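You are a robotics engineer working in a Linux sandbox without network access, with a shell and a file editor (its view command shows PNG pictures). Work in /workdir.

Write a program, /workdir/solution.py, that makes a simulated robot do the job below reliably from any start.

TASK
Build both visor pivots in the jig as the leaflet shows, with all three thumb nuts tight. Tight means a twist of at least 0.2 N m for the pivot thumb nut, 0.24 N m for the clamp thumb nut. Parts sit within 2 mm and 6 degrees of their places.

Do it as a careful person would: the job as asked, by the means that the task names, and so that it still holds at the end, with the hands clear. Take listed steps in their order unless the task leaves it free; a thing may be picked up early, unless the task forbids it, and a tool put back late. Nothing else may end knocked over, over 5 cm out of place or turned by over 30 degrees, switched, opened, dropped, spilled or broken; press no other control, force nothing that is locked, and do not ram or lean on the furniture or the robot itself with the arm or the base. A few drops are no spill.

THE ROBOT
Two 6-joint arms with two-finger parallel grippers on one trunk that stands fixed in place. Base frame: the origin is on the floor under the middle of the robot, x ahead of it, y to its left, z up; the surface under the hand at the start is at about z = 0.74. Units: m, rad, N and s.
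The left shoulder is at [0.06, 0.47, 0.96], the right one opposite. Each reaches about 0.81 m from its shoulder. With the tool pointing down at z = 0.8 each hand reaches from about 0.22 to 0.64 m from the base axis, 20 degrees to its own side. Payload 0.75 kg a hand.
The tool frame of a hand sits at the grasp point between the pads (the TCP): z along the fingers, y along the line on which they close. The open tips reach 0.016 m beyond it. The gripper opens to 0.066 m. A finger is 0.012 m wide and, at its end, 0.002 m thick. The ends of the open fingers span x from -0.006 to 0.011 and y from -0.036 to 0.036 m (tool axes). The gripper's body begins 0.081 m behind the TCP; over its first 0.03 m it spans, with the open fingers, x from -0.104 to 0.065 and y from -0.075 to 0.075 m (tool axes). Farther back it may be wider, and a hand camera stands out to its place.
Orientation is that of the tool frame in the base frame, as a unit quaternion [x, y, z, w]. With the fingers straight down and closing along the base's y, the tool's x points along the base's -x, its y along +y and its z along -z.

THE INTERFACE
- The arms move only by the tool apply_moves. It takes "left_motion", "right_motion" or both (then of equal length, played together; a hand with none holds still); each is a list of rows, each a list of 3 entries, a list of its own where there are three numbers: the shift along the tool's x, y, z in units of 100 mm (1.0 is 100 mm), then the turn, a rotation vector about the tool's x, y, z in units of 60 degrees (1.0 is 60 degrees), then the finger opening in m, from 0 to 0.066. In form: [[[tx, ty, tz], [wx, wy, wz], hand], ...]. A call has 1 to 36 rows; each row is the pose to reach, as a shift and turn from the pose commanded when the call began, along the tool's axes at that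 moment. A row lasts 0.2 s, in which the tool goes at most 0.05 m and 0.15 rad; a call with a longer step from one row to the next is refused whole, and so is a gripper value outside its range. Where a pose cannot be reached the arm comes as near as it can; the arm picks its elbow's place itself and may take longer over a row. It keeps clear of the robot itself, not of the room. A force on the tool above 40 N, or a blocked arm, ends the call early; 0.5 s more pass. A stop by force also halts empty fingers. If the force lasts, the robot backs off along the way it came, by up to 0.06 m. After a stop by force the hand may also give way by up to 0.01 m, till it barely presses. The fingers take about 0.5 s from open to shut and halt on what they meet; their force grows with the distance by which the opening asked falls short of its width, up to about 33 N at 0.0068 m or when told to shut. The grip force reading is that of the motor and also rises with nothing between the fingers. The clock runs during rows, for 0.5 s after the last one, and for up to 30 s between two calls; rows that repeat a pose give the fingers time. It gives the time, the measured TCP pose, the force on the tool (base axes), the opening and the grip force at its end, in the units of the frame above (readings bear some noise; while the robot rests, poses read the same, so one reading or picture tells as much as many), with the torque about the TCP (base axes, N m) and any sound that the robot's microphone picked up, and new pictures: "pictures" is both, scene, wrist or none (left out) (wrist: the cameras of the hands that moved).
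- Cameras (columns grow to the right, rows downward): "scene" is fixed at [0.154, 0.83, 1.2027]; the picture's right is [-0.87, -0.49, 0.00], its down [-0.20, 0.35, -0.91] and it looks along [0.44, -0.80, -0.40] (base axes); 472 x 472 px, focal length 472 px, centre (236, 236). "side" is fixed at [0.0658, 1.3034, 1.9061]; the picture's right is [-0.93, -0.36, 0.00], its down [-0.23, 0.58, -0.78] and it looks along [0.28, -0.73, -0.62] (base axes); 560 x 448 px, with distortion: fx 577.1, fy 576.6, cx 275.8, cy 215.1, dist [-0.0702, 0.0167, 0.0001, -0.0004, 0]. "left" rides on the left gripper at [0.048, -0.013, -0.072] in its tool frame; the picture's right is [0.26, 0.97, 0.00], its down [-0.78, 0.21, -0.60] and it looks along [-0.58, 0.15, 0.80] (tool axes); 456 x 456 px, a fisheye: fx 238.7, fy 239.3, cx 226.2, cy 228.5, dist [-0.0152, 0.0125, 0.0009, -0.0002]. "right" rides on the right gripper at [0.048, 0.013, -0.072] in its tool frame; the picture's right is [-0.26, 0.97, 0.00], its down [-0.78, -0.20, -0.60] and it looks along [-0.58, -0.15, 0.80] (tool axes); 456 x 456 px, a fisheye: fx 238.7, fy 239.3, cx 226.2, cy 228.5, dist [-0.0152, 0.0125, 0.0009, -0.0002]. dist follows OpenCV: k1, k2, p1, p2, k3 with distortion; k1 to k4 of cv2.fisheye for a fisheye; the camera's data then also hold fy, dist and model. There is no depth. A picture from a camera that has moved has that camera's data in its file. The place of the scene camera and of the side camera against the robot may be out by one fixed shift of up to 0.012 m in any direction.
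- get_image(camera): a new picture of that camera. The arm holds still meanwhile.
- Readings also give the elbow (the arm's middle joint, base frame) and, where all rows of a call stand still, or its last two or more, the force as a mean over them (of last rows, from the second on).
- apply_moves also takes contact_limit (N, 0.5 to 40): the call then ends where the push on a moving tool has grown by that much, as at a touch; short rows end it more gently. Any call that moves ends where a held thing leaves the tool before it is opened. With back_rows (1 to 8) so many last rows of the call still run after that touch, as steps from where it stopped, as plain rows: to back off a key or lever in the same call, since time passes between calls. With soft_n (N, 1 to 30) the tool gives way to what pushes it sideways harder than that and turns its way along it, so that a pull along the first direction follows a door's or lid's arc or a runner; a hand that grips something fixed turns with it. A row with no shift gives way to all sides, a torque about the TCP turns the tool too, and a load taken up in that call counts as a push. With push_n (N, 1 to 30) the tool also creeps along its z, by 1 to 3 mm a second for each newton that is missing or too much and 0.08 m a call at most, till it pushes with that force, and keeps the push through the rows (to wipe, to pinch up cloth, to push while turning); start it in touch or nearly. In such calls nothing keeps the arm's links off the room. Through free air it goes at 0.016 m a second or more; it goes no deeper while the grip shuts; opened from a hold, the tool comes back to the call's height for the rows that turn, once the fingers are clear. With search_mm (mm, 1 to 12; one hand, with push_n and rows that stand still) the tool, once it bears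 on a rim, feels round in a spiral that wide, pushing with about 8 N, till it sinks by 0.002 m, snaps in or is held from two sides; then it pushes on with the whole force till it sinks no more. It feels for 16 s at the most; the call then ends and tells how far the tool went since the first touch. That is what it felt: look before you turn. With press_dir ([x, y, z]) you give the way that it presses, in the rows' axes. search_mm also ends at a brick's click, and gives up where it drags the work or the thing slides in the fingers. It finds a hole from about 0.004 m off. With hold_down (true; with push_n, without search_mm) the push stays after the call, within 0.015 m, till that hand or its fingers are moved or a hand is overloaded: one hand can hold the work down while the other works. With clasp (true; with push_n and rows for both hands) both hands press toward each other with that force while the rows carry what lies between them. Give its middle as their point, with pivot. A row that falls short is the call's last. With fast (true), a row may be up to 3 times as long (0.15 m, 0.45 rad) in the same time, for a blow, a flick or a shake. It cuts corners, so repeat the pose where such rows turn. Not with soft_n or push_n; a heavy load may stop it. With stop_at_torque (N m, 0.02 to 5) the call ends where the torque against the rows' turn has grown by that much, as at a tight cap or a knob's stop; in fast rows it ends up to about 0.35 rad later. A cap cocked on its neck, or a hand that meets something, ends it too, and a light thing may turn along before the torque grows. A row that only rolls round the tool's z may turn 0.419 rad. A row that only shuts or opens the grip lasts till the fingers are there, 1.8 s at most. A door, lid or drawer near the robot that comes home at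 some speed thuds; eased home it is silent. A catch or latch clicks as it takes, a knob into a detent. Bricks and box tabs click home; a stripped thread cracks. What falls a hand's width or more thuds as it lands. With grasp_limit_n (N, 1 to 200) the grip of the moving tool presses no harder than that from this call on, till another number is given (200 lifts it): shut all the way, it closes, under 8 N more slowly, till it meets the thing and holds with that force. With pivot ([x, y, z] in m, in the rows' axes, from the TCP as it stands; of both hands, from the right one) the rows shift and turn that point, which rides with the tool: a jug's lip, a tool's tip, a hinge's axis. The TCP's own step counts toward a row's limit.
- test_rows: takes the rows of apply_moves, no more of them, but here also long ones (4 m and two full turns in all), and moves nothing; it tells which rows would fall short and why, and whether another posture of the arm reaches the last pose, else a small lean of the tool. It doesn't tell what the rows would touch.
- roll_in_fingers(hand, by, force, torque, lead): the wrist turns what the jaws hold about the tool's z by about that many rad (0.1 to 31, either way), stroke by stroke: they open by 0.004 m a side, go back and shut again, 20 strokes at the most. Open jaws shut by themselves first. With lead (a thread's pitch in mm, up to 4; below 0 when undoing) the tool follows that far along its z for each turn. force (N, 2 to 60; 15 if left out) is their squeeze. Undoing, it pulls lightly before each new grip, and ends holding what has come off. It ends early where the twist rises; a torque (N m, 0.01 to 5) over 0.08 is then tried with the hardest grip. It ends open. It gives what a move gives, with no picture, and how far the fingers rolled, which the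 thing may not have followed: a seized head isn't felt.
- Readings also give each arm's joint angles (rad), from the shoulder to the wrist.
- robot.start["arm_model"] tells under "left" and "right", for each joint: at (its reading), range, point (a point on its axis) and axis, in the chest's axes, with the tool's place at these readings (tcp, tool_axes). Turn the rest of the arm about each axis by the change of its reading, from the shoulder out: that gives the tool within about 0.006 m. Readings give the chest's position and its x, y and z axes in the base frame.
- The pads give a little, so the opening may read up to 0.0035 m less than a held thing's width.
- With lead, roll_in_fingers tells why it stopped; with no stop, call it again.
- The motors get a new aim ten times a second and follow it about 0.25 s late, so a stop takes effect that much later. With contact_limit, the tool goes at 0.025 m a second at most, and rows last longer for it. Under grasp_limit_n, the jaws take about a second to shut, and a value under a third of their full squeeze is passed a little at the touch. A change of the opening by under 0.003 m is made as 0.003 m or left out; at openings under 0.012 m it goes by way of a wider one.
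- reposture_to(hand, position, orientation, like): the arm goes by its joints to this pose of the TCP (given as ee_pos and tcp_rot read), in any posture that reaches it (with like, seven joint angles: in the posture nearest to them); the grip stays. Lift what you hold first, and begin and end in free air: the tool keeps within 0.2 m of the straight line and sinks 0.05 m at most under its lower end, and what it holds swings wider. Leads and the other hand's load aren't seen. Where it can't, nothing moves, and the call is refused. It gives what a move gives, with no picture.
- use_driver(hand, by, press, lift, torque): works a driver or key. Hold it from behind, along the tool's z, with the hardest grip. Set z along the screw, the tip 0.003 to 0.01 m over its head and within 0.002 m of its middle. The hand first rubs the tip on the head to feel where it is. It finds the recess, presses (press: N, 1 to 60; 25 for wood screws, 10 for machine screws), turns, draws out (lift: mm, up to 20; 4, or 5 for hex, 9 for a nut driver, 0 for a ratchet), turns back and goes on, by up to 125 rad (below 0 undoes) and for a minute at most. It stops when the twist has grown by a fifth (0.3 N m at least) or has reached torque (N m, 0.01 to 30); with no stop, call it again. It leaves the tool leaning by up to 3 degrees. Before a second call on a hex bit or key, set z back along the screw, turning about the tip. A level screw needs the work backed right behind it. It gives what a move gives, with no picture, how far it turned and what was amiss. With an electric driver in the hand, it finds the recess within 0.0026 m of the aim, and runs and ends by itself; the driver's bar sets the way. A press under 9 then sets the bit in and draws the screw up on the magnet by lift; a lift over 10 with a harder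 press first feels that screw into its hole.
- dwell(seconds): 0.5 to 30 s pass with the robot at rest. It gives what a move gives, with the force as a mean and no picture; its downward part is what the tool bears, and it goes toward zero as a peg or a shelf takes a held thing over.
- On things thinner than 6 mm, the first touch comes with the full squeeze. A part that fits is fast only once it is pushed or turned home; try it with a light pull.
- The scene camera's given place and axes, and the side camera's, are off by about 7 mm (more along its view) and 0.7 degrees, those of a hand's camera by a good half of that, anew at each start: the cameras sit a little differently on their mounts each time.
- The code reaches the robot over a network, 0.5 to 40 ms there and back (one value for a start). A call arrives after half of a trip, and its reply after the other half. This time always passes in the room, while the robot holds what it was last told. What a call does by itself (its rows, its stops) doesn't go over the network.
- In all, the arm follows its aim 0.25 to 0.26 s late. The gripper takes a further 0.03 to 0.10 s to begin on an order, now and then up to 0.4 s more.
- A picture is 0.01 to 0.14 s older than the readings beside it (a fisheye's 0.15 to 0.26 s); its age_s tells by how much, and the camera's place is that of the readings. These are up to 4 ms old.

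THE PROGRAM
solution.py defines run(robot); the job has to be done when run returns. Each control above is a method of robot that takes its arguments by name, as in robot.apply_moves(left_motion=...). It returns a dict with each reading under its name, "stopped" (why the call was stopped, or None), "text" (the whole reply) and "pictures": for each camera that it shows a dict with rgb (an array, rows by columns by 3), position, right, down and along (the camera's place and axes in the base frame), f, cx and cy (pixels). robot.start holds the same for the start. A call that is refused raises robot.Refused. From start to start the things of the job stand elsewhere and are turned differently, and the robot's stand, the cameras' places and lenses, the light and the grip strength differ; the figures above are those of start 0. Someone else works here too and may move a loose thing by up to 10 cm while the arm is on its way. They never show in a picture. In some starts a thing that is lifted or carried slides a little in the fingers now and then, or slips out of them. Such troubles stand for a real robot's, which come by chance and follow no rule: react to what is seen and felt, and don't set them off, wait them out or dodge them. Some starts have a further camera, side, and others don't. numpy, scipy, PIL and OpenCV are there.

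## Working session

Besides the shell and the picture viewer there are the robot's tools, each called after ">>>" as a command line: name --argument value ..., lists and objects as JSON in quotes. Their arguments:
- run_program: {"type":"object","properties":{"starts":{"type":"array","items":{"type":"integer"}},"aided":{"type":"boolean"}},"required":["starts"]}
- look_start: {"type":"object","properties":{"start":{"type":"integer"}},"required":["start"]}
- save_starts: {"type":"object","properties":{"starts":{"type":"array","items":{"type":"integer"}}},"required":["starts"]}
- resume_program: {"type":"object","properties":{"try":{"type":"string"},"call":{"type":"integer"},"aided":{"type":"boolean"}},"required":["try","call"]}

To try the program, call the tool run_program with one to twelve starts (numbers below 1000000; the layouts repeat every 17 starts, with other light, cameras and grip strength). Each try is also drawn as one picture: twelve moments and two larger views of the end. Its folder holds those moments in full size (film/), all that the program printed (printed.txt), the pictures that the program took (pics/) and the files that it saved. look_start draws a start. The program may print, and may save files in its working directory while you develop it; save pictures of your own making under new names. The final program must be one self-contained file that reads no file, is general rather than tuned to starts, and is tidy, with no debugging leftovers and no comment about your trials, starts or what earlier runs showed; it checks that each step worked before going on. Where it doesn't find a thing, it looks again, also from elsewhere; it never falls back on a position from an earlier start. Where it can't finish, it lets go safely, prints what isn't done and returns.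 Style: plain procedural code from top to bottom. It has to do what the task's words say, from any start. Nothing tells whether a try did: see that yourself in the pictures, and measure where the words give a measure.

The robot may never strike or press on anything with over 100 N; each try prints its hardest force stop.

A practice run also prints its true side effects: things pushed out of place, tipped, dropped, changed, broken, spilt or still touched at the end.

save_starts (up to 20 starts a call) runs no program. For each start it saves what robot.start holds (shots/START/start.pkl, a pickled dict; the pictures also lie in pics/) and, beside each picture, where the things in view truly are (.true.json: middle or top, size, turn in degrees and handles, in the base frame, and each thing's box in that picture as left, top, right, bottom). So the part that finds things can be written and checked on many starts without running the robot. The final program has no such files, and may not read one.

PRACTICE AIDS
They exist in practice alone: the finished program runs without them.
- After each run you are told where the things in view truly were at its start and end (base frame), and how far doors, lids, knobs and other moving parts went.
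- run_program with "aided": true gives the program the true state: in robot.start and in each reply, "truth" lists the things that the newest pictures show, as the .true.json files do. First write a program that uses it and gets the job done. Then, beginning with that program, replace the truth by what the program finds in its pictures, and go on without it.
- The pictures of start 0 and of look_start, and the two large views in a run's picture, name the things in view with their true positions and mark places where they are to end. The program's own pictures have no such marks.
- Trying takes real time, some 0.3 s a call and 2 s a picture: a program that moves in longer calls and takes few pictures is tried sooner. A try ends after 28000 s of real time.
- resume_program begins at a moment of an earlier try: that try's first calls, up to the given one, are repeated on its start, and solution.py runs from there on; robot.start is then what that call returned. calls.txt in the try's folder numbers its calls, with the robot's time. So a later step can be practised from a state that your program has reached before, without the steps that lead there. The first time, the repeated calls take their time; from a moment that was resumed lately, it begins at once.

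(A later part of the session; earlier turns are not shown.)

>>> run_program --starts '[34,35,36,37,39,40]' --aided true

```text
start 34: the program ran to its end; ended at 762 s after 312 calls; force stops 2, the hardest at 40 N; side effects: vp clamp is still touched; picture: runs/017_start34/film.png
truly, at the start (base frame, m): pivot jig middle [0.505, -0.012, 0.761], turned -24.0 degrees; back plate middle [0.421, 0.226, 0.766], turned 151.0 degrees; ratchet wheel middle [0.538, 0.171, 0.749], turned 94.0 degrees; pawl middle [0.606, 0.204, 0.752], turned -171.0 degrees; buffer middle [0.353, 0.33, 0.744], turned -162.0 degrees; release catch middle [0.475, 0.405, 0.756], turned -106.0 degrees; pivot cover middle [0.591, 0.415, 0.752], turned 154.0 degrees; back plate middle [0.415, -0.255, 0.766], turned -88.0 degrees; ratchet wheel middle [0.508, -0.212, 0.752], turned 160.0 degrees; pawl middle [0.623, -0.327, 0.75], turned -1.0 degrees; buffer middle [0.428, -0.169, 0.744], turned 65.0 degrees; release catch middle [0.342, -0.415, 0.748], turned 85.0 degrees; pivot cover middle [0.601, -0.22, 0.752], turned -154.0 degrees; pivot thumb nut middle [0.574, 0.302, 0.753], turned 87.0 degrees; pivot thumb nut middle [0.541, -0.316, 0.753], turned 155.0 degrees; clamp thumb nut middle [0.453, -0.396, 0.756], turned -89.0 degrees
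truly, at the end (base frame, m): pivot jig middle [0.366, -0.109, 0.76], turned 16.0 degrees; back plate middle [0.425, -0.091, 0.777], turned 16.0 degrees; ratchet wheel middle [0.538, 0.171, 0.749], turned 94.0 degrees; pawl middle [0.606, 0.204, 0.752], turned -171.0 degrees; buffer middle [0.353, 0.33, 0.744], turned -162.0 degrees; release catch middle [0.475, 0.405, 0.756], turned -106.0 degrees; pivot cover middle [0.591, 0.415, 0.752], turned 154.0 degrees; back plate middle [0.306, -0.126, 0.775], turned -164.0 degrees; ratchet wheel middle [0.508, -0.212, 0.752], turned 160.0 degrees; pawl middle [0.623, -0.327, 0.75], turned -1.0 degrees; buffer middle [0.428, -0.169, 0.744], turned 65.0 degrees; pivot cover middle [0.601, -0.22, 0.752], turned -154.0 degrees; pivot thumb nut middle [0.574, 0.302, 0.753], turned 87.0 degrees; pivot thumb nut middle [0.542, -0.316, 0.753], turned 155.0 degrees; clamp thumb nut middle [0.365, -0.109, 0.773], turned -48.0 degrees; cream parts board middle [0.49, -0.305, 0.744], turned -90.0 degrees
Mishap: the plate is not where it seemed to be
Mishap: the plate does not go onto its pin
Traceback (most recent call last):
  File "solution.py", line 1608, in screw_down
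    if (reply['stopped'] or height < 2.5) and tighten(hand, TWISTS[kind]):
                                              ~~~~~~~^^^^^^^^^^^^^^^^^^^^
  File "solution.py", line 1569, in tighten
    angle = arm['sense'] * arm['command'][5] + 0.06
                           ~~~~~~~~~~~~~~^^^
TypeError: 'NoneType' object is not subscriptable

start 35: the program ran to its end; ended at 1940 s after 926 calls; force stops 2, the hardest at 40 N; side effects: none; picture: runs/017_start35/film.png
truly, at the start (base frame, m): pivot jig middle [0.476, -0.048, 0.761], turned 134.0 degrees; back plate middle [0.371, 0.209, 0.766], turned 89.0 degrees; ratchet wheel middle [0.295, 0.154, 0.744], turned 95.0 degrees; pawl middle [0.455, 0.374, 0.752], turned -73.0 degrees; buffer middle [0.293, 0.338, 0.744], turned 39.0 degrees; release catch middle [0.496, 0.191, 0.756], turned 96.0 degrees; pivot cover middle [0.586, 0.359, 0.75], turned -83.0 degrees; back plate middle [0.354, -0.375, 0.766], turned 42.0 degrees; ratchet wheel middle [0.325, -0.274, 0.752], turned -3.0 degrees; pawl middle [0.441, -0.355, 0.752], turned -95.0 degrees; buffer middle [0.552, -0.422, 0.752], turned -33.0 degrees; release catch middle [0.304, -0.215, 0.748], turned -103.0 degrees; pivot cover middle [0.515, -0.304, 0.752], turned -93.0 degrees; pivot thumb nut middle [0.583, 0.125, 0.745], turned 44.0 degrees; pivot thumb nut middle [0.374, -0.289, 0.753], turned -162.0 degrees; clamp thumb nut middle [0.471, -0.426, 0.756], turned 46.0 degrees
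truly, at the end (base frame, m): pivot jig middle [0.387, -0.048, 0.761], turned 152.0 degrees; back plate middle [0.333, -0.019, 0.778], turned 151.0 degrees; ratchet wheel middle [0.34, -0.023, 0.772], turned 98.0 degrees; pawl middle [0.302, -0.021, 0.772], turned 149.0 degrees; release catch middle [0.304, 0.015, 0.775], turned 152.0 degrees; pivot cover middle [0.324, -0.014, 0.781], turned 152.0 degrees; back plate middle [0.442, -0.078, 0.778], turned -29.0 degrees; ratchet wheel middle [0.434, -0.074, 0.772], turned -60.0 degrees; pawl middle [0.471, -0.077, 0.772], turned -26.0 degrees; buffer middle [0.463, -0.088, 0.772], turned 31.0 degrees; release catch middle [0.471, -0.112, 0.775], turned -27.0 degrees; pivot cover middle [0.45, -0.083, 0.781], turned -30.0 degrees; pivot thumb nut middle [0.34, -0.023, 0.79], turned -51.0 degrees; pivot thumb nut middle [0.434, -0.074, 0.79], turned -156.0 degrees; clamp thumb nut middle [0.387, -0.048, 0.775], turned 84.0 degrees; cream parts board middle [0.435, -0.353, 0.744], turned -91.0 degrees
Mishap: the clamp is not where it seemed to be
Mishap: the cover does not go onto its pin
Mishap: there is no way to take the nut
Mishap: the nut does not go onto its pin
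Both pivots are built and all three nuts are tight.

start 36: the program ran to its end; ended at 1244 s after 538 calls; force stops 0; side effects: none; picture: runs/017_start36/film.png
truly, at the start (base frame, m): pivot jig middle [0.481, 0.202, 0.761], turned -156.0 degrees; back plate middle [0.333, 0.404, 0.766], turned 9.0 degrees; ratchet wheel middle [0.544, 0.578, 0.752], turned 143.0 degrees; pawl middle [0.406, 0.516, 0.752], turned 139.0 degrees; buffer middle [0.588, 0.392, 0.744], turned -140.0 degrees; release catch middle [0.318, 0.542, 0.756], turned -55.0 degrees; pivot cover middle [0.455, 0.434, 0.752], turned -68.0 degrees; back plate middle [0.337, -0.093, 0.766], turned -87.0 degrees; ratchet wheel middle [0.307, -0.198, 0.744], turned 93.0 degrees; pawl middle [0.379, -0.19, 0.752], turned 25.0 degrees; buffer middle [0.478, -0.268, 0.752], turned 78.0 degrees; release catch middle [0.353, -0.254, 0.756], turned -32.0 degrees; pivot cover middle [0.53, -0.1, 0.752], turned -91.0 degrees; pivot thumb nut middle [0.571, 0.489, 0.751], turned 117.0 degrees; pivot thumb nut middle [0.531, -0.19, 0.753], turned -89.0 degrees; clamp thumb nut middle [0.439, -0.025, 0.754], turned -8.0 degrees
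truly, at the end (base frame, m): pivot jig middle [0.481, 0.202, 0.761], turned -156.0 degrees; back plate middle [0.538, 0.227, 0.778], turned 23.0 degrees; ratchet wheel middle [0.544, 0.578, 0.752], turned 143.0 degrees; pawl middle [0.556, 0.25, 0.772], turned 29.0 degrees; buffer middle [0.559, 0.238, 0.772], turned -55.0 degrees; release catch middle [0.318, 0.542, 0.756], turned -55.0 degrees; pivot cover middle [0.455, 0.434, 0.752], turned -68.0 degrees; back plate middle [0.424, 0.177, 0.778], turned -157.0 degrees; ratchet wheel middle [0.307, -0.198, 0.744], turned 93.0 degrees; pawl middle [0.404, 0.156, 0.772], turned -138.0 degrees; buffer middle [0.332, 0.14, 0.744], turned -39.0 degrees; release catch middle [0.353, -0.254, 0.756], turned -32.0 degrees; pivot cover middle [0.53, -0.1, 0.752], turned -91.0 degrees; pivot thumb nut middle [0.571, 0.489, 0.751], turned 117.0 degrees; pivot thumb nut middle [0.531, -0.19, 0.753], turned -89.0 degrees; clamp thumb nut middle [0.481, 0.202, 0.775], turned -94.0 degrees
Mishap: the plate slipped out of the fingers
Mishap: the buffer does not go onto its pin
Mishap: the buffer does not go onto its pin
Mishap: the buffer does not go onto its pin
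Mishap: the buffer does not go onto its pin
Not done: buffer 2, catch 1, catch 2, wheel 1, wheel 2, cover 1, cover 2, nut 1, nut 2

start 37: the program ran to its end; ended at 485 s after 216 calls; force stops 0; side effects: vp clamp is still touched; picture: runs/017_start37/film.png
truly, at the start (base frame, m): pivot jig middle [0.546, -0.005, 0.761], turned 0.0 degrees; back plate middle [0.349, 0.329, 0.766], turned 98.0 degrees; ratchet wheel middle [0.428, 0.265, 0.752], turned 92.0 degrees; pawl middle [0.331, 0.456, 0.752], turned 121.0 degrees; buffer middle [0.465, 0.459, 0.752], turned 54.0 degrees; release catch middle [0.403, 0.465, 0.755], turned 32.0 degrees; pivot cover middle [0.539, 0.284, 0.752], turned 56.0 degrees; back plate middle [0.338, -0.173, 0.766], turned 142.0 degrees; ratchet wheel middle [0.495, -0.186, 0.752], turned -99.0 degrees; pawl middle [0.578, -0.287, 0.749], turned 66.0 degrees; buffer middle [0.419, -0.326, 0.752], turned -177.0 degrees; release catch middle [0.3, -0.378, 0.748], turned 123.0 degrees; pivot cover middle [0.489, -0.286, 0.752], turned 43.0 degrees; pivot thumb nut middle [0.435, 0.222, 0.753], turned -5.0 degrees; pivot thumb nut middle [0.383, -0.287, 0.753], turned 174.0 degrees; clamp thumb nut middle [0.485, -0.127, 0.753], turned -16.0 degrees
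truly, at the end (base frame, m): pivot jig middle [0.404, 0.141, 0.761], turned -15.0 degrees; back plate middle [0.344, 0.158, 0.778], turned 165.0 degrees; ratchet wheel middle [0.427, 0.268, 0.752], turned 91.0 degrees; pawl middle [0.334, 0.461, 0.752], turned 119.0 degrees; buffer middle [0.467, 0.461, 0.752], turned 53.0 degrees; release catch middle [0.404, 0.471, 0.754], turned 26.0 degrees; pivot cover middle [0.538, 0.285, 0.752], turned 55.0 degrees; back plate middle [0.464, 0.125, 0.778], turned -15.0 degrees; ratchet wheel middle [0.496, -0.186, 0.752], turned -99.0 degrees; pawl middle [0.578, -0.287, 0.749], turned 66.0 degrees; release catch middle [0.3, -0.378, 0.748], turned 123.0 degrees; pivot cover middle [0.489, -0.286, 0.752], turned 43.0 degrees; pivot thumb nut middle [0.433, 0.225, 0.753], turned -6.0 degrees; pivot thumb nut middle [0.383, -0.287, 0.753], turned 174.0 degrees; clamp thumb nut middle [0.404, 0.141, 0.775], turned 139.0 degrees; grey parts board middle [0.421, 0.343, 0.744], turned -89.0 degrees
Traceback (most recent call last):
  File "solution.py", line 1608, in screw_down
    if (reply['stopped'] or height < 2.5) and tighten(hand, TWISTS[kind]):
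                                              ~~~~~~~^^^^^^^^^^^^^^^^^^^^
  File "solution.py", line 1569, in tighten
    angle = arm['sense'] * arm['command'][5] + 0.06
                           ~~~~~~~~~~~~~~^^^
TypeError: 'NoneType' object is not subscriptable

start 39: the program ran to its end; ended at 506 s after 213 calls; force stops 0; side effects: none; picture: runs/017_start39/film.png
truly, at the start (base frame, m): pivot jig middle [0.531, -0.032, 0.761], turned -84.0 degrees; back plate middle [0.325, 0.203, 0.766], turned -144.0 degrees; ratchet wheel middle [0.494, 0.369, 0.752], turned 128.0 degrees; pawl middle [0.421, 0.235, 0.752], turned 109.0 degrees; buffer middle [0.322, 0.328, 0.752], turned 171.0 degrees; release catch middle [0.498, 0.285, 0.756], turned 74.0 degrees; pivot cover middle [0.549, 0.168, 0.752], turned -139.0 degrees; back plate middle [0.365, -0.305, 0.766], turned -88.0 degrees; ratchet wheel middle [0.445, -0.28, 0.752], turned -90.0 degrees; pawl middle [0.561, -0.392, 0.752], turned -54.0 degrees; buffer middle [0.3, -0.391, 0.744], turned -99.0 degrees; release catch middle [0.389, -0.484, 0.753], turned -19.0 degrees; pivot cover middle [0.52, -0.305, 0.752], turned -92.0 degrees; pivot thumb nut middle [0.353, 0.388, 0.745], turned -111.0 degrees; pivot thumb nut middle [0.382, -0.394, 0.753], turned 99.0 degrees; clamp thumb nut middle [0.304, -0.295, 0.753], turned 9.0 degrees
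truly, at the end (base frame, m): pivot jig middle [0.39, -0.033, 0.761], turned -85.0 degrees; back plate middle [0.385, 0.029, 0.777], turned 95.0 degrees; ratchet wheel middle [0.494, 0.37, 0.751], turned 127.0 degrees; pawl middle [0.421, 0.235, 0.752], turned 109.0 degrees; buffer middle [0.322, 0.328, 0.752], turned 171.0 degrees; release catch middle [0.498, 0.285, 0.756], turned 74.0 degrees; pivot cover middle [0.549, 0.168, 0.752], turned -139.0 degrees; back plate middle [0.397, -0.094, 0.777], turned -85.0 degrees; ratchet wheel middle [0.445, -0.28, 0.752], turned -90.0 degrees; pawl middle [0.561, -0.391, 0.752], turned -54.0 degrees; buffer middle [0.3, -0.391, 0.744], turned -99.0 degrees; release catch middle [0.389, -0.484, 0.753], turned -19.0 degrees; pivot cover middle [0.52, -0.305, 0.752], turned -92.0 degrees; pivot thumb nut middle [0.353, 0.388, 0.745], turned -111.0 degrees; pivot thumb nut middle [0.382, -0.394, 0.753], turned 99.0 degrees; clamp thumb nut middle [0.39, -0.033, 0.78], turned -29.0 degrees
Mishap: the clamp is not on its stud
Mishap: the clamp slipped out of the fingers
Mishap: the clamp slipped out of the fingers
Not done: clamp 1, pawl 1, pawl 2, buffer 1, buffer 2, catch 1, catch 2, wheel 1, wheel 2, cover 1, cover 2, nut 1, nut 2

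start 40: the program ran to its end; ended at 870 s after 387 calls; force stops 0; side effects: none; picture: runs/017_start40/film.png
truly, at the start (base frame, m): pivot jig middle [0.46, 0.05, 0.761], turned -90.0 degrees; back plate middle [0.418, 0.337, 0.766], turned 176.0 degrees; ratchet wheel middle [0.522, 0.462, 0.752], turned 76.0 degrees; pawl middle [0.311, 0.24, 0.749], turned -1.0 degrees; buffer middle [0.397, 0.45, 0.752], turned 11.0 degrees; release catch middle [0.567, 0.378, 0.755], turned -20.0 degrees; pivot cover middle [0.546, 0.255, 0.752], turned 76.0 degrees; back plate middle [0.365, -0.205, 0.766], turned -88.0 degrees; ratchet wheel middle [0.445, -0.18, 0.752], turned -90.0 degrees; pawl middle [0.446, -0.257, 0.752], turned -94.0 degrees; buffer middle [0.37, -0.116, 0.744], turned -137.0 degrees; release catch middle [0.391, -0.298, 0.756], turned -49.0 degrees; pivot cover middle [0.514, -0.173, 0.752], turned 79.0 degrees; pivot thumb nut middle [0.422, 0.216, 0.75], turned -42.0 degrees; pivot thumb nut middle [0.52, -0.295, 0.753], turned -90.0 degrees; clamp thumb nut middle [0.459, -0.322, 0.756], turned -33.0 degrees
truly, at the end (base frame, m): pivot jig middle [0.399, 0.034, 0.761], turned -94.0 degrees; back plate middle [0.403, 0.096, 0.778], turned 86.0 degrees; ratchet wheel middle [0.522, 0.462, 0.752], turned 76.0 degrees; pawl middle [0.392, 0.123, 0.772], turned 99.0 degrees; buffer middle [0.397, 0.45, 0.752], turned 11.0 degrees; release catch middle [0.567, 0.378, 0.755], turned -20.0 degrees; pivot cover middle [0.546, 0.255, 0.752], turned 76.0 degrees; back plate middle [0.394, -0.028, 0.778], turned -94.0 degrees; ratchet wheel middle [0.445, -0.18, 0.752], turned -90.0 degrees; pawl middle [0.471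, -0.077, 0.744], turned -105.0 degrees; buffer middle [0.37, -0.116, 0.744], turned -137.0 degrees; release catch middle [0.391, -0.298, 0.756], turned -49.0 degrees; pivot cover middle [0.514, -0.173, 0.752], turned 79.0 degrees; pivot thumb nut middle [0.422, 0.216, 0.75], turned -42.0 degrees; pivot thumb nut middle [0.52, -0.295, 0.753], turned -90.0 degrees; clamp thumb nut middle [0.399, 0.034, 0.775], turned -56.0 degrees
Mishap: the pawl does not go onto its pin
Mishap: the pawl does not go onto its pin
Mishap: the pawl does not go onto its pin
Not done: pawl 2, buffer 1, buffer 2, catch 1, catch 2, wheel 1, wheel 2, cover 1, cover 2, nut 1, nut 2
```

```bash
cd /workdir && cp -r src w/src_v3 && wc runs/017_start*/dbg.txt && cut -c1-200 runs/017_start35/dbg.txt | sed -n 1,175p
```

```text
   356   4513  23671 runs/017_start34/dbg.txt
   944  12011  62811 runs/017_start35/dbg.txt
   618   8313  42874 runs/017_start36/dbg.txt
   235   2873  15197 runs/017_start37/dbg.txt
   195   2223  11502 runs/017_start39/dbg.txt
   426   5556  28574 runs/017_start40/dbg.txt
  2774  35489 184629 total
[22 38s] mount left [-1.4 -1.9  1.1 -0.4  0.2  2. ] 0.98
[22 38s] mount right [-6.2  0.6  7.1 -1.  -0.2  0.6] 0.97
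[41 108s] calibration 23 [4.1 2.1 1.5 6.1 2.7 2.4 2.5 2.3 4.5 3.2 3.7 0.9 2.1 3.4 5.1 1.8 5.  5.5 3.3 3.1 2.3 6.3 3.3]
[41 108s] left [-12.3  -5.1   2.9  23.7  33.4  42.7  -0.   -0.2  -0.3  -2.3   0.4   0.8]
[41 108s] right [ 26.4   6.5 -14.9 -53.9  22.3  58.   -0.4   0.2  -0.3  -3.3  -2.4  -3. ]
[41 108s] found catch [491.2 192.5 752. ] 0.8
[41 108s] found catch [ 300.  -216.2  752. ] 0.74
[41 108s]   next catch 0.28
[41 108s] found pawl [450.  373.8 752. ] 0.78
[41 108s] found pawl [ 438.8 -357.5  752. ] 0.76
[41 108s]   next pawl 0.01
[41 108s] found clamp [ 470.  -427.5  752. ] 0.74
[41 108s]   next clamp 0.18
[41 108s] found cover [578.8 361.2 752. ] 0.85
[41 108s] found cover [ 515.  -302.5  752. ] 0.84
[41 108s]   next cover 0.2
[41 108s] found buffer [ 553.8 -421.2  752. ] 0.73
[41 108s] found buffer [286.2 337.5 752. ] 0.63
[41 108s]   next buffer 0.0
[41 108s] found plate [ 353.8 -375.   752. ] 0.69
[41 108s] found plate [365.  211.2 752. ] 0.56
[41 108s]   next plate 0.26
[41 108s] found wheel [290.  153.8 752. ] 1.48
[41 108s] found wheel [ 323.8 -273.8  752. ] 1.31
[41 108s]   next wheel 0.54
[41 108s] found nut [577.5 127.5 752. ] 1.67
[41 108s] found nut [ 373.8 -286.2  752. ] 1.35
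[41 108s]   next nut 0.69
[41 108s] ===== ('plate', 0)
[44 137s]    work [ 0.3 -0.7  0.4 -0.6  2.8  0.5] 0.85 0.59
[44 137s] pull right [472.2 -46.3 770.8] [-34.9 -35.8   0. ] 0.08
[45 139s]    arrive [-2.3 -0.8 -1.  -2.7  7.1 -1. ]
[48 143s]    pulled [-36.8 -33.7   0.6] 8.1
[54 160s] jig at [440.  -80.  740.  146.4   0. ]
[54 160s]    work [ 2.9  1.8 -2.1 -0.   1.3 -3.9] 0.76 0.76
[56 168s]    work [  0.6   0.2   1.4  -0.8   2.1 -10.2] 0.78 0.76
[56 168s] pull left [435.8 -79.7 771.5] [-33.9  49.5   0. ] 0.44
[57 170s]    arrive [ 0.5  0.1 -0.5 -0.  -3.8 -3.5]
[59 173s]   > apply_moves ['stopped in row 4 (left hand): the force on the tool passed its limit at 40 N (the readings are from after the stop); the commanded pose is now the measured one']
[60 173s]    pulled [-5.4  9.7  1.8] 12.3
[65 184s] jig at [432.5 -70.  740.  145.6   0. ]
[65 184s]    work [-0.8  3.5  1.   0.2  2.8  4.6] 0.78 0.9
[67 192s]    work [ 2.  -3.3 -2.1 -0.4  0.4 -7.6] 0.84 0.66
[67 192s] pull right [431.4 -69.4 768.9] [-25.1 -16.4   0. ] 0.0
[68 194s]    arrive [ 0.2 -0.5  3.8  4.2 -2.8 -2.9]
[69 195s]    again  [-2.7  2.   2.   6.3 -4.2  2.8]
[70 196s]    again  [ 0.3 -0.5  2.9  0.6 -8.1 10.8]
[71 197s]    again  [ 0.9 -1.   0.6 -6.5 -2.  -6.9]
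[74 201s]    pulled [-19.4 -15.1   0.3] 7.3
[79 216s] jig at [415.  -87.5 740.  151.4   0. ]
[79 216s]    work [ 3.6 -0.7 -2.   0.1  2.2 -3.4] 0.78 0.77
[81 225s]    work [ 0.9  0.2  1.9 -0.7  1.3 -7.7] 0.78 0.76
[81 225s] pull left [411.2 -84.9 771.9] [-36.   34.7   0. ] 0.4
[82 227s]    arrive [ 0.5 -0.8 -2.   7.   0.8 -3.9]
[84 230s]   > apply_moves ['stopped in row 5 (left hand): the force on the tool passed its limit at 40 N (the readings are from after the stop); the commanded pose is now the measured one']
[85 230s]    pulled [-6.3  8.6  0.3] 12.0
[90 241s] jig at [410.  -77.5 740.  150.8   0. ]
[90 241s]    work [ 2.8  3.4  0.7  1.4  1.7 12. ] 0.79 0.86
[91 243s]    work [ 2.3 -2.6 -1.3 -1.6  0.2 -5.1] 0.78 0.79
[91 243s] pull left [405.1 -75.7 771.2] [-28.7  27.8   0. ] 0.36
[92 245s]    arrive [-2.2 -0.7 -0.3 -1.1  1.3 -1. ]
[95 249s]    pulled [-22.5  30.4   3.4] 11.5
[100 259s] jig at [387.5 -47.5 740.  151.2   0. ]
[100 259s]    work [ 2.7  3.6  0.4  0.4  2.  20.3] 0.79 0.87
[102 266s] examine plate [365.2 201.8 748.   89.5   0. ] [748.9   0.1] True 0.73
[103 270s] take left plate [ 0.7 -0.5  0.1 -0.2  0.3 -1.6] 0.82
[104 272s]    arrive [ 1.1 -0.9  1.8 -1.2 -1.8  4. ]
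[105 273s]    again  [-3.3  2.  -3.4 -0.2  1.5 -1.8]
[106 274s]    again  [-2.7  1.4 -1.7  6.4  9.1 -2.1]
[107 275s]    again  [ 1.  -0.9  0.7 -0.3 -3.  -2.8]
[108 276s]    in hand plate [ 0.2 -0.   1.3  0.   1.8 -2.2] 0.78 0.92 gap 52.4
[110 281s]    in hand plate [ 0.   0.   0.1  0.7 -0.4  1. ] 0.83 0.92 gap 52.4
[110 281s]    work [ 1.4 -2.  -1.3 -1.8 -0.8 -6.8] 0.87 0.85
[110 281s]    hover [-0.9  4.3 21.   2.2 -5.2  7.6]
[111 284s]    in hand plate [ 0.  -0.  -0.  -1.6 -2.7  0.2] 0.86 0.93 gap 52.4
[111 284s]    work [-0.3 -0.8  1.3  0.5 -0.1  2.1] 0.86 0.84
[111 284s]    peck 6.0 [0. 0.] [-0.5  1.4  1.6] [ 4.3  3.7 -0.6] F [-7.2 11.2 10.1] [ 1.8  6.   8.7  0.1 -2.2  2. ]
[112 286s]    in hand plate [-0.   0.   0.  -0.6 -0.1 -0.3] 0.84 0.93 gap 52.4
[112 286s]    work [-0.1  0.1  0.1 -0.   0.2 -0.3] 0.86 0.83
[112 286s]    peck 6.0 [0. 0.] [-1.9 -0.   1.6] [ 2.7  3.4 -1.7] F [-5.7  8.8  7.6] [ 1.1  6.   6.9  0.3 -2.   0.6]
[113 289s]    in hand plate [-0.   0.   0.1 -0.1  5.7 -0.5] 0.83 0.92 gap 52.4
[113 289s]    work [ 0.   0.1 -0.1 -0.3 -2.2 -0. ] 0.87 0.83
[113 289s]    peck 6.0 [0. 0.] [-0.3  1.2  1.5] [ 0.7  5.4 -2.5] F [-7.2 11.9  7.5] [1.3 6.  4.1 0.8 0.5 0.2]
[114 292s]    in hand plate [-0.   0.   0.  -0.6  1.   0.3] 0.83 0.92 gap 52.4
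[114 292s]    work [ 0.2  0.1  0.   1.1  2.5 -0.5] 0.87 0.83
[114 292s]    peck 6.0 [ 0.  -0.2] [ 1.2  0.1 -1.9] [ 0.7 -0.5  1.5] F [-1.5  1.1  4.3] [ 1.7  6.   7.4  1.2 -2.7  0.6]
[115 294s]    in hand plate [ 0.  -0.   0.   1.  -0.6  0.7] 0.83 0.92 gap 52.4
[115 294s]    work [-0.  -0.2  0.1 -1.1 -0.   0.1] 0.86 0.83
[115 294s]    peck 6.0 [ 0.  -0.2] [ 1.2  0.1 -4.5] [-2.4 -6.5  1.5] F [-4.5  8.   3. ] [ 2.1  6.   6.4  1.  -2.3  1.3]
[116 296s]    home [ 1.1  0.1  1.2 -2.4 -6.5  1.5] F [-4.3  7.   4.8]
[119 299s]    risen [ 0.3 -0.7 35.5]
[120 301s]    work [-0.1  0.3 -0.8 -0.1 -0.5 -1. ] 0.76 0.96
[120 301s]    placed plate [ 1.   0.3  1.1  0.3 -1.6  2.2] 0.82
[120 301s] TRUE plate 0 [-0.7 -0.3  0.   0.   0.   0. ] 0
[120 301s] ===== ('plate', 1)
[123 309s] examine plate [ 346.8 -379.9  748.    42.2    0. ] [749.2   0.2] True 0.78
[124 312s] take right plate [ 0.2 -0.9  0.   0.1 -0.8 -1.4] 0.85
[125 314s]    arrive [ 1.8  2.5 -1.1  5.6 -3.3 -1. ]
[126 315s]    again  [ 0.9  0.4  1.2 -2.4 -6.2 -3.8]
[127 316s]    in hand plate [ 0.7 -0.4  1.8 -2.4 -6.1  6.9] 0.82 0.93 gap 52.4
[129 321s]    in hand plate [-1.8  0.5 -2.1 14.1 23.7  8.9] 0.52 0.93 gap 52.4
[129 321s]    work [ 1.1  1.4 -1.   2.5 -2.   3. ] 0.81 0.37
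[129 321s]    hover [-4.6  1.1 15.9  4.7 33.5 10.4]
[130 324s]    in hand plate [ 1.2 -0.5 -1.5 -1.6 -7.2  1. ] 0.86 0.94 gap 52.4
[130 324s]    work [-1.2 -0.2  1.5  0.   7.5  0.3] 0.73 0.37
[130 324s]    peck 6.0 [0. 0.] [-2.5  1.5  1.8] [6.9 5.7 5.3] F [ 0.1  0.2 14.8] [ 3.5  6.   5.4  3.1  2.6 -0.5]
[131 326s]    in hand plate [ 0.  -0.  -0.  -1.  -0.1 -0. ] 0.86 0.94 gap 52.4
[131 326s]    work [-0.2 -0.9  0.2 -0.5 -3.9 -4.2] 0.79 0.34
[131 326s]    peck 6.0 [0. 0.] [-0.6 -0.6 -4.5] [-2.8  2.1  3.1] F [-7.6 -6.1  4.9] [ 2.9  6.   4.3  5.2  1.4 -1.4]
[132 328s]    home [-0.5 -0.5  1.6 -1.6  5.3  2.4] F [2.3 2.7 7.4]
[135 331s]    risen [-0.3  0.7 31.3]
[136 333s]    work [-0.6  0.6 -1.3 -0.1 -3.   1.4] 0.72 0.46
[136 333s]    placed plate [-0.9  0.4  1.4 -0.2 -7.   2.5] 0.89
[136 333s] TRUE plate 1 [ 0.6 -0.7  0.   0.   0.   0. ] 0
[136 333s] ===== ('clamp', 0)
[138 340s] examine clamp [ 471.4 -426.5  750.    -0.     7.4] [752.5   7.4] False 0.31
[140 345s] examine clamp [ 482.9 -442.   756.6 -150.8   34. ] [765.2  34. ] False 0.1
[140 345s] MISHAP the clamp is not where it seemed to be
[164 391s] jig at [387.5 -47.5 740.  152.    0. ]
[164 391s]    work [3.7 2.6 0.4 0.6 2.1 1.7] 0.81 0.88
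[164 391s] found catch [491.2 192.5 752. ] 0.8
[164 391s] found catch [ 300. -215.  752.] 0.74
[164 391s]   next catch 0.27
[164 391s] found pawl [450.  373.8 752. ] 0.79
[164 391s] found pawl [ 438.8 -357.5  752. ] 0.76
[164 391s]   next pawl 0.02
[164 391s] found clamp [ 528.8 -397.5  752. ] 0.68
[164 391s]   next clamp 0.17
[164 391s] found cover [580.  361.2 752. ] 0.86
[164 391s] found cover [ 515.  -301.2  752. ] 0.84
[164 391s]   next cover 0.2
[164 391s] found buffer [ 553.8 -421.2  752. ] 0.7
[164 391s] found buffer [286.2 336.2 752. ] 0.63
[164 391s]   next buffer 0.0
[164 391s]   next plate 0.34
[164 391s] found wheel [290.  153.8 752. ] 1.48
[164 391s] found wheel [ 322.5 -273.8  752. ] 1.32
[164 391s]   next wheel 0.53
[164 391s] found nut [577.5 126.2 752. ] 1.66
[164 391s] found nut [ 372.5 -290.   752. ] 1.41
[164 391s]   next nut 0.63
[164 391s] ===== ('clamp', 0)
[167 411s] examine clamp [ 525.8 -396.6  748.     0.     0. ] [746.8   0.5] True 0.75
[168 416s] take right clamp [-0.  -0.5  0.   0.1 -0.1 -0. ] 0.78
[169 417s]    arrive [ 0.9  1.5  1.4  3.9 -9.1  1.1]
[170 418s]    again  [ 2.9  1.   3.4  3.6 -3.8 -3.4]
[171 419s]    again  [ 0.6 -0.7 -0.1 -2.5 -5.5 -0.8]
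[172 420s]    in hand clamp [  1.3   0.2   0.2  -0.8 -16.   -0. ] 0.65 0.74 gap 30.8
[174 425s]    in hand clamp [-0.2  0.3  0.3  0.3 14.2 -0. ] 0.62 0.69 gap 30.8
[174 425s]    work [-0.6 -0.9  0.3  0.7  0.6 -2.7] 0.76 0.85
[174 425s]    hover [    2.7     1.1    32.4     5.8     4.3 -1562. ]
[175 428s]    in hand clamp [ -0.1  -0.1   0.3   1.5 -15.1  -0. ] 0.62 0.72 gap 30.8
[175 428s]    work [ 0.1  0.3  0.7  2.3 -0.7  0.5] 0.74 0.8
[175 428s]    peck 16.5 [0. 0.] [-0.  -0.1 -3.3] [   -9.7   -11.7 -1572. ] F [ 0.2 -1.3  5.5] [ 3.   6.   3.4  5.1  1.3 -1.1]
[176 430s]    home [   -0.4    -0.5     6.2    -8.    -12.6 -1574.1] F [0.  0.1 8.4]
[178 433s]    work [ 0.5 -0.4  0.4 -3.1  2.6  9.9] 0.68 0.55
[178 433s]    placed clamp [-0.1 -0.1  7.   6.6 -8.9  0. ] 0.61
[178 433s]     stroke 7.0 [ 0.4 -0.9  1.2] 0.0
[178 433s] TRUE clamp 0 [  0.    0.    7.5   0.    0.  -58. ] 0
[183 445s]    work [ 0.1 -0.1 -0.  -1.  -0.  -1.4] 0.69 0.55
[183 445s]    placed clamp [-0.2 -0.   6.   2.7 -8.7  0. ] 0.61
[183 445s]     stroke 6.0 [ 0.8 -0.8  0.4] 0.6
[183 445s] TRUE clamp 0 [ 0.   0.   6.5  0.   0.  -2. ] 0
[188 457s]    work [-0.3 -0.4  0.1  0.   0.3  4.1] 0.69 0.56
[188 457s]    placed clamp [-0.2  0.   5.   5.7 -6.8  0. ] 0.65
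[188 457s]     stroke 5.0 [ 0.3 -1.1 -1.8] 0.8
[188 457s] TRUE clamp 0 [ 0.   0.   5.5  0.   0.  57. ] 0
[193 468s]    work [ 0.2  0.3 -0.1  0.  -1.4 -4.9] 0.67 0.56
[193 468s]    placed clamp [-0.3  0.1  4.1 -2.8 -4.4 -0. ] 0.63
[193 468s]     stroke 4.1 [-0.1 -2.1 -3.2] -0.1
[193 468s] TRUE clamp 0 [  0.    0.    4.5   0.    0.  119. ] 0
[199 484s]    work [-0.3 -0.3 -0.2 -0.1  1.3  3.4] 0.68 0.55
[199 484s]    placed clamp [-0.2  0.1  2.9 -2.8 -3.7 -0. ] 0.62
[199 484s]     stroke 2.9 [-0.3 -1.6 -1.4] -1.7
[199 484s] TRUE clamp 0 [  0.    0.    3.5   0.    0.  178. ] 0
```

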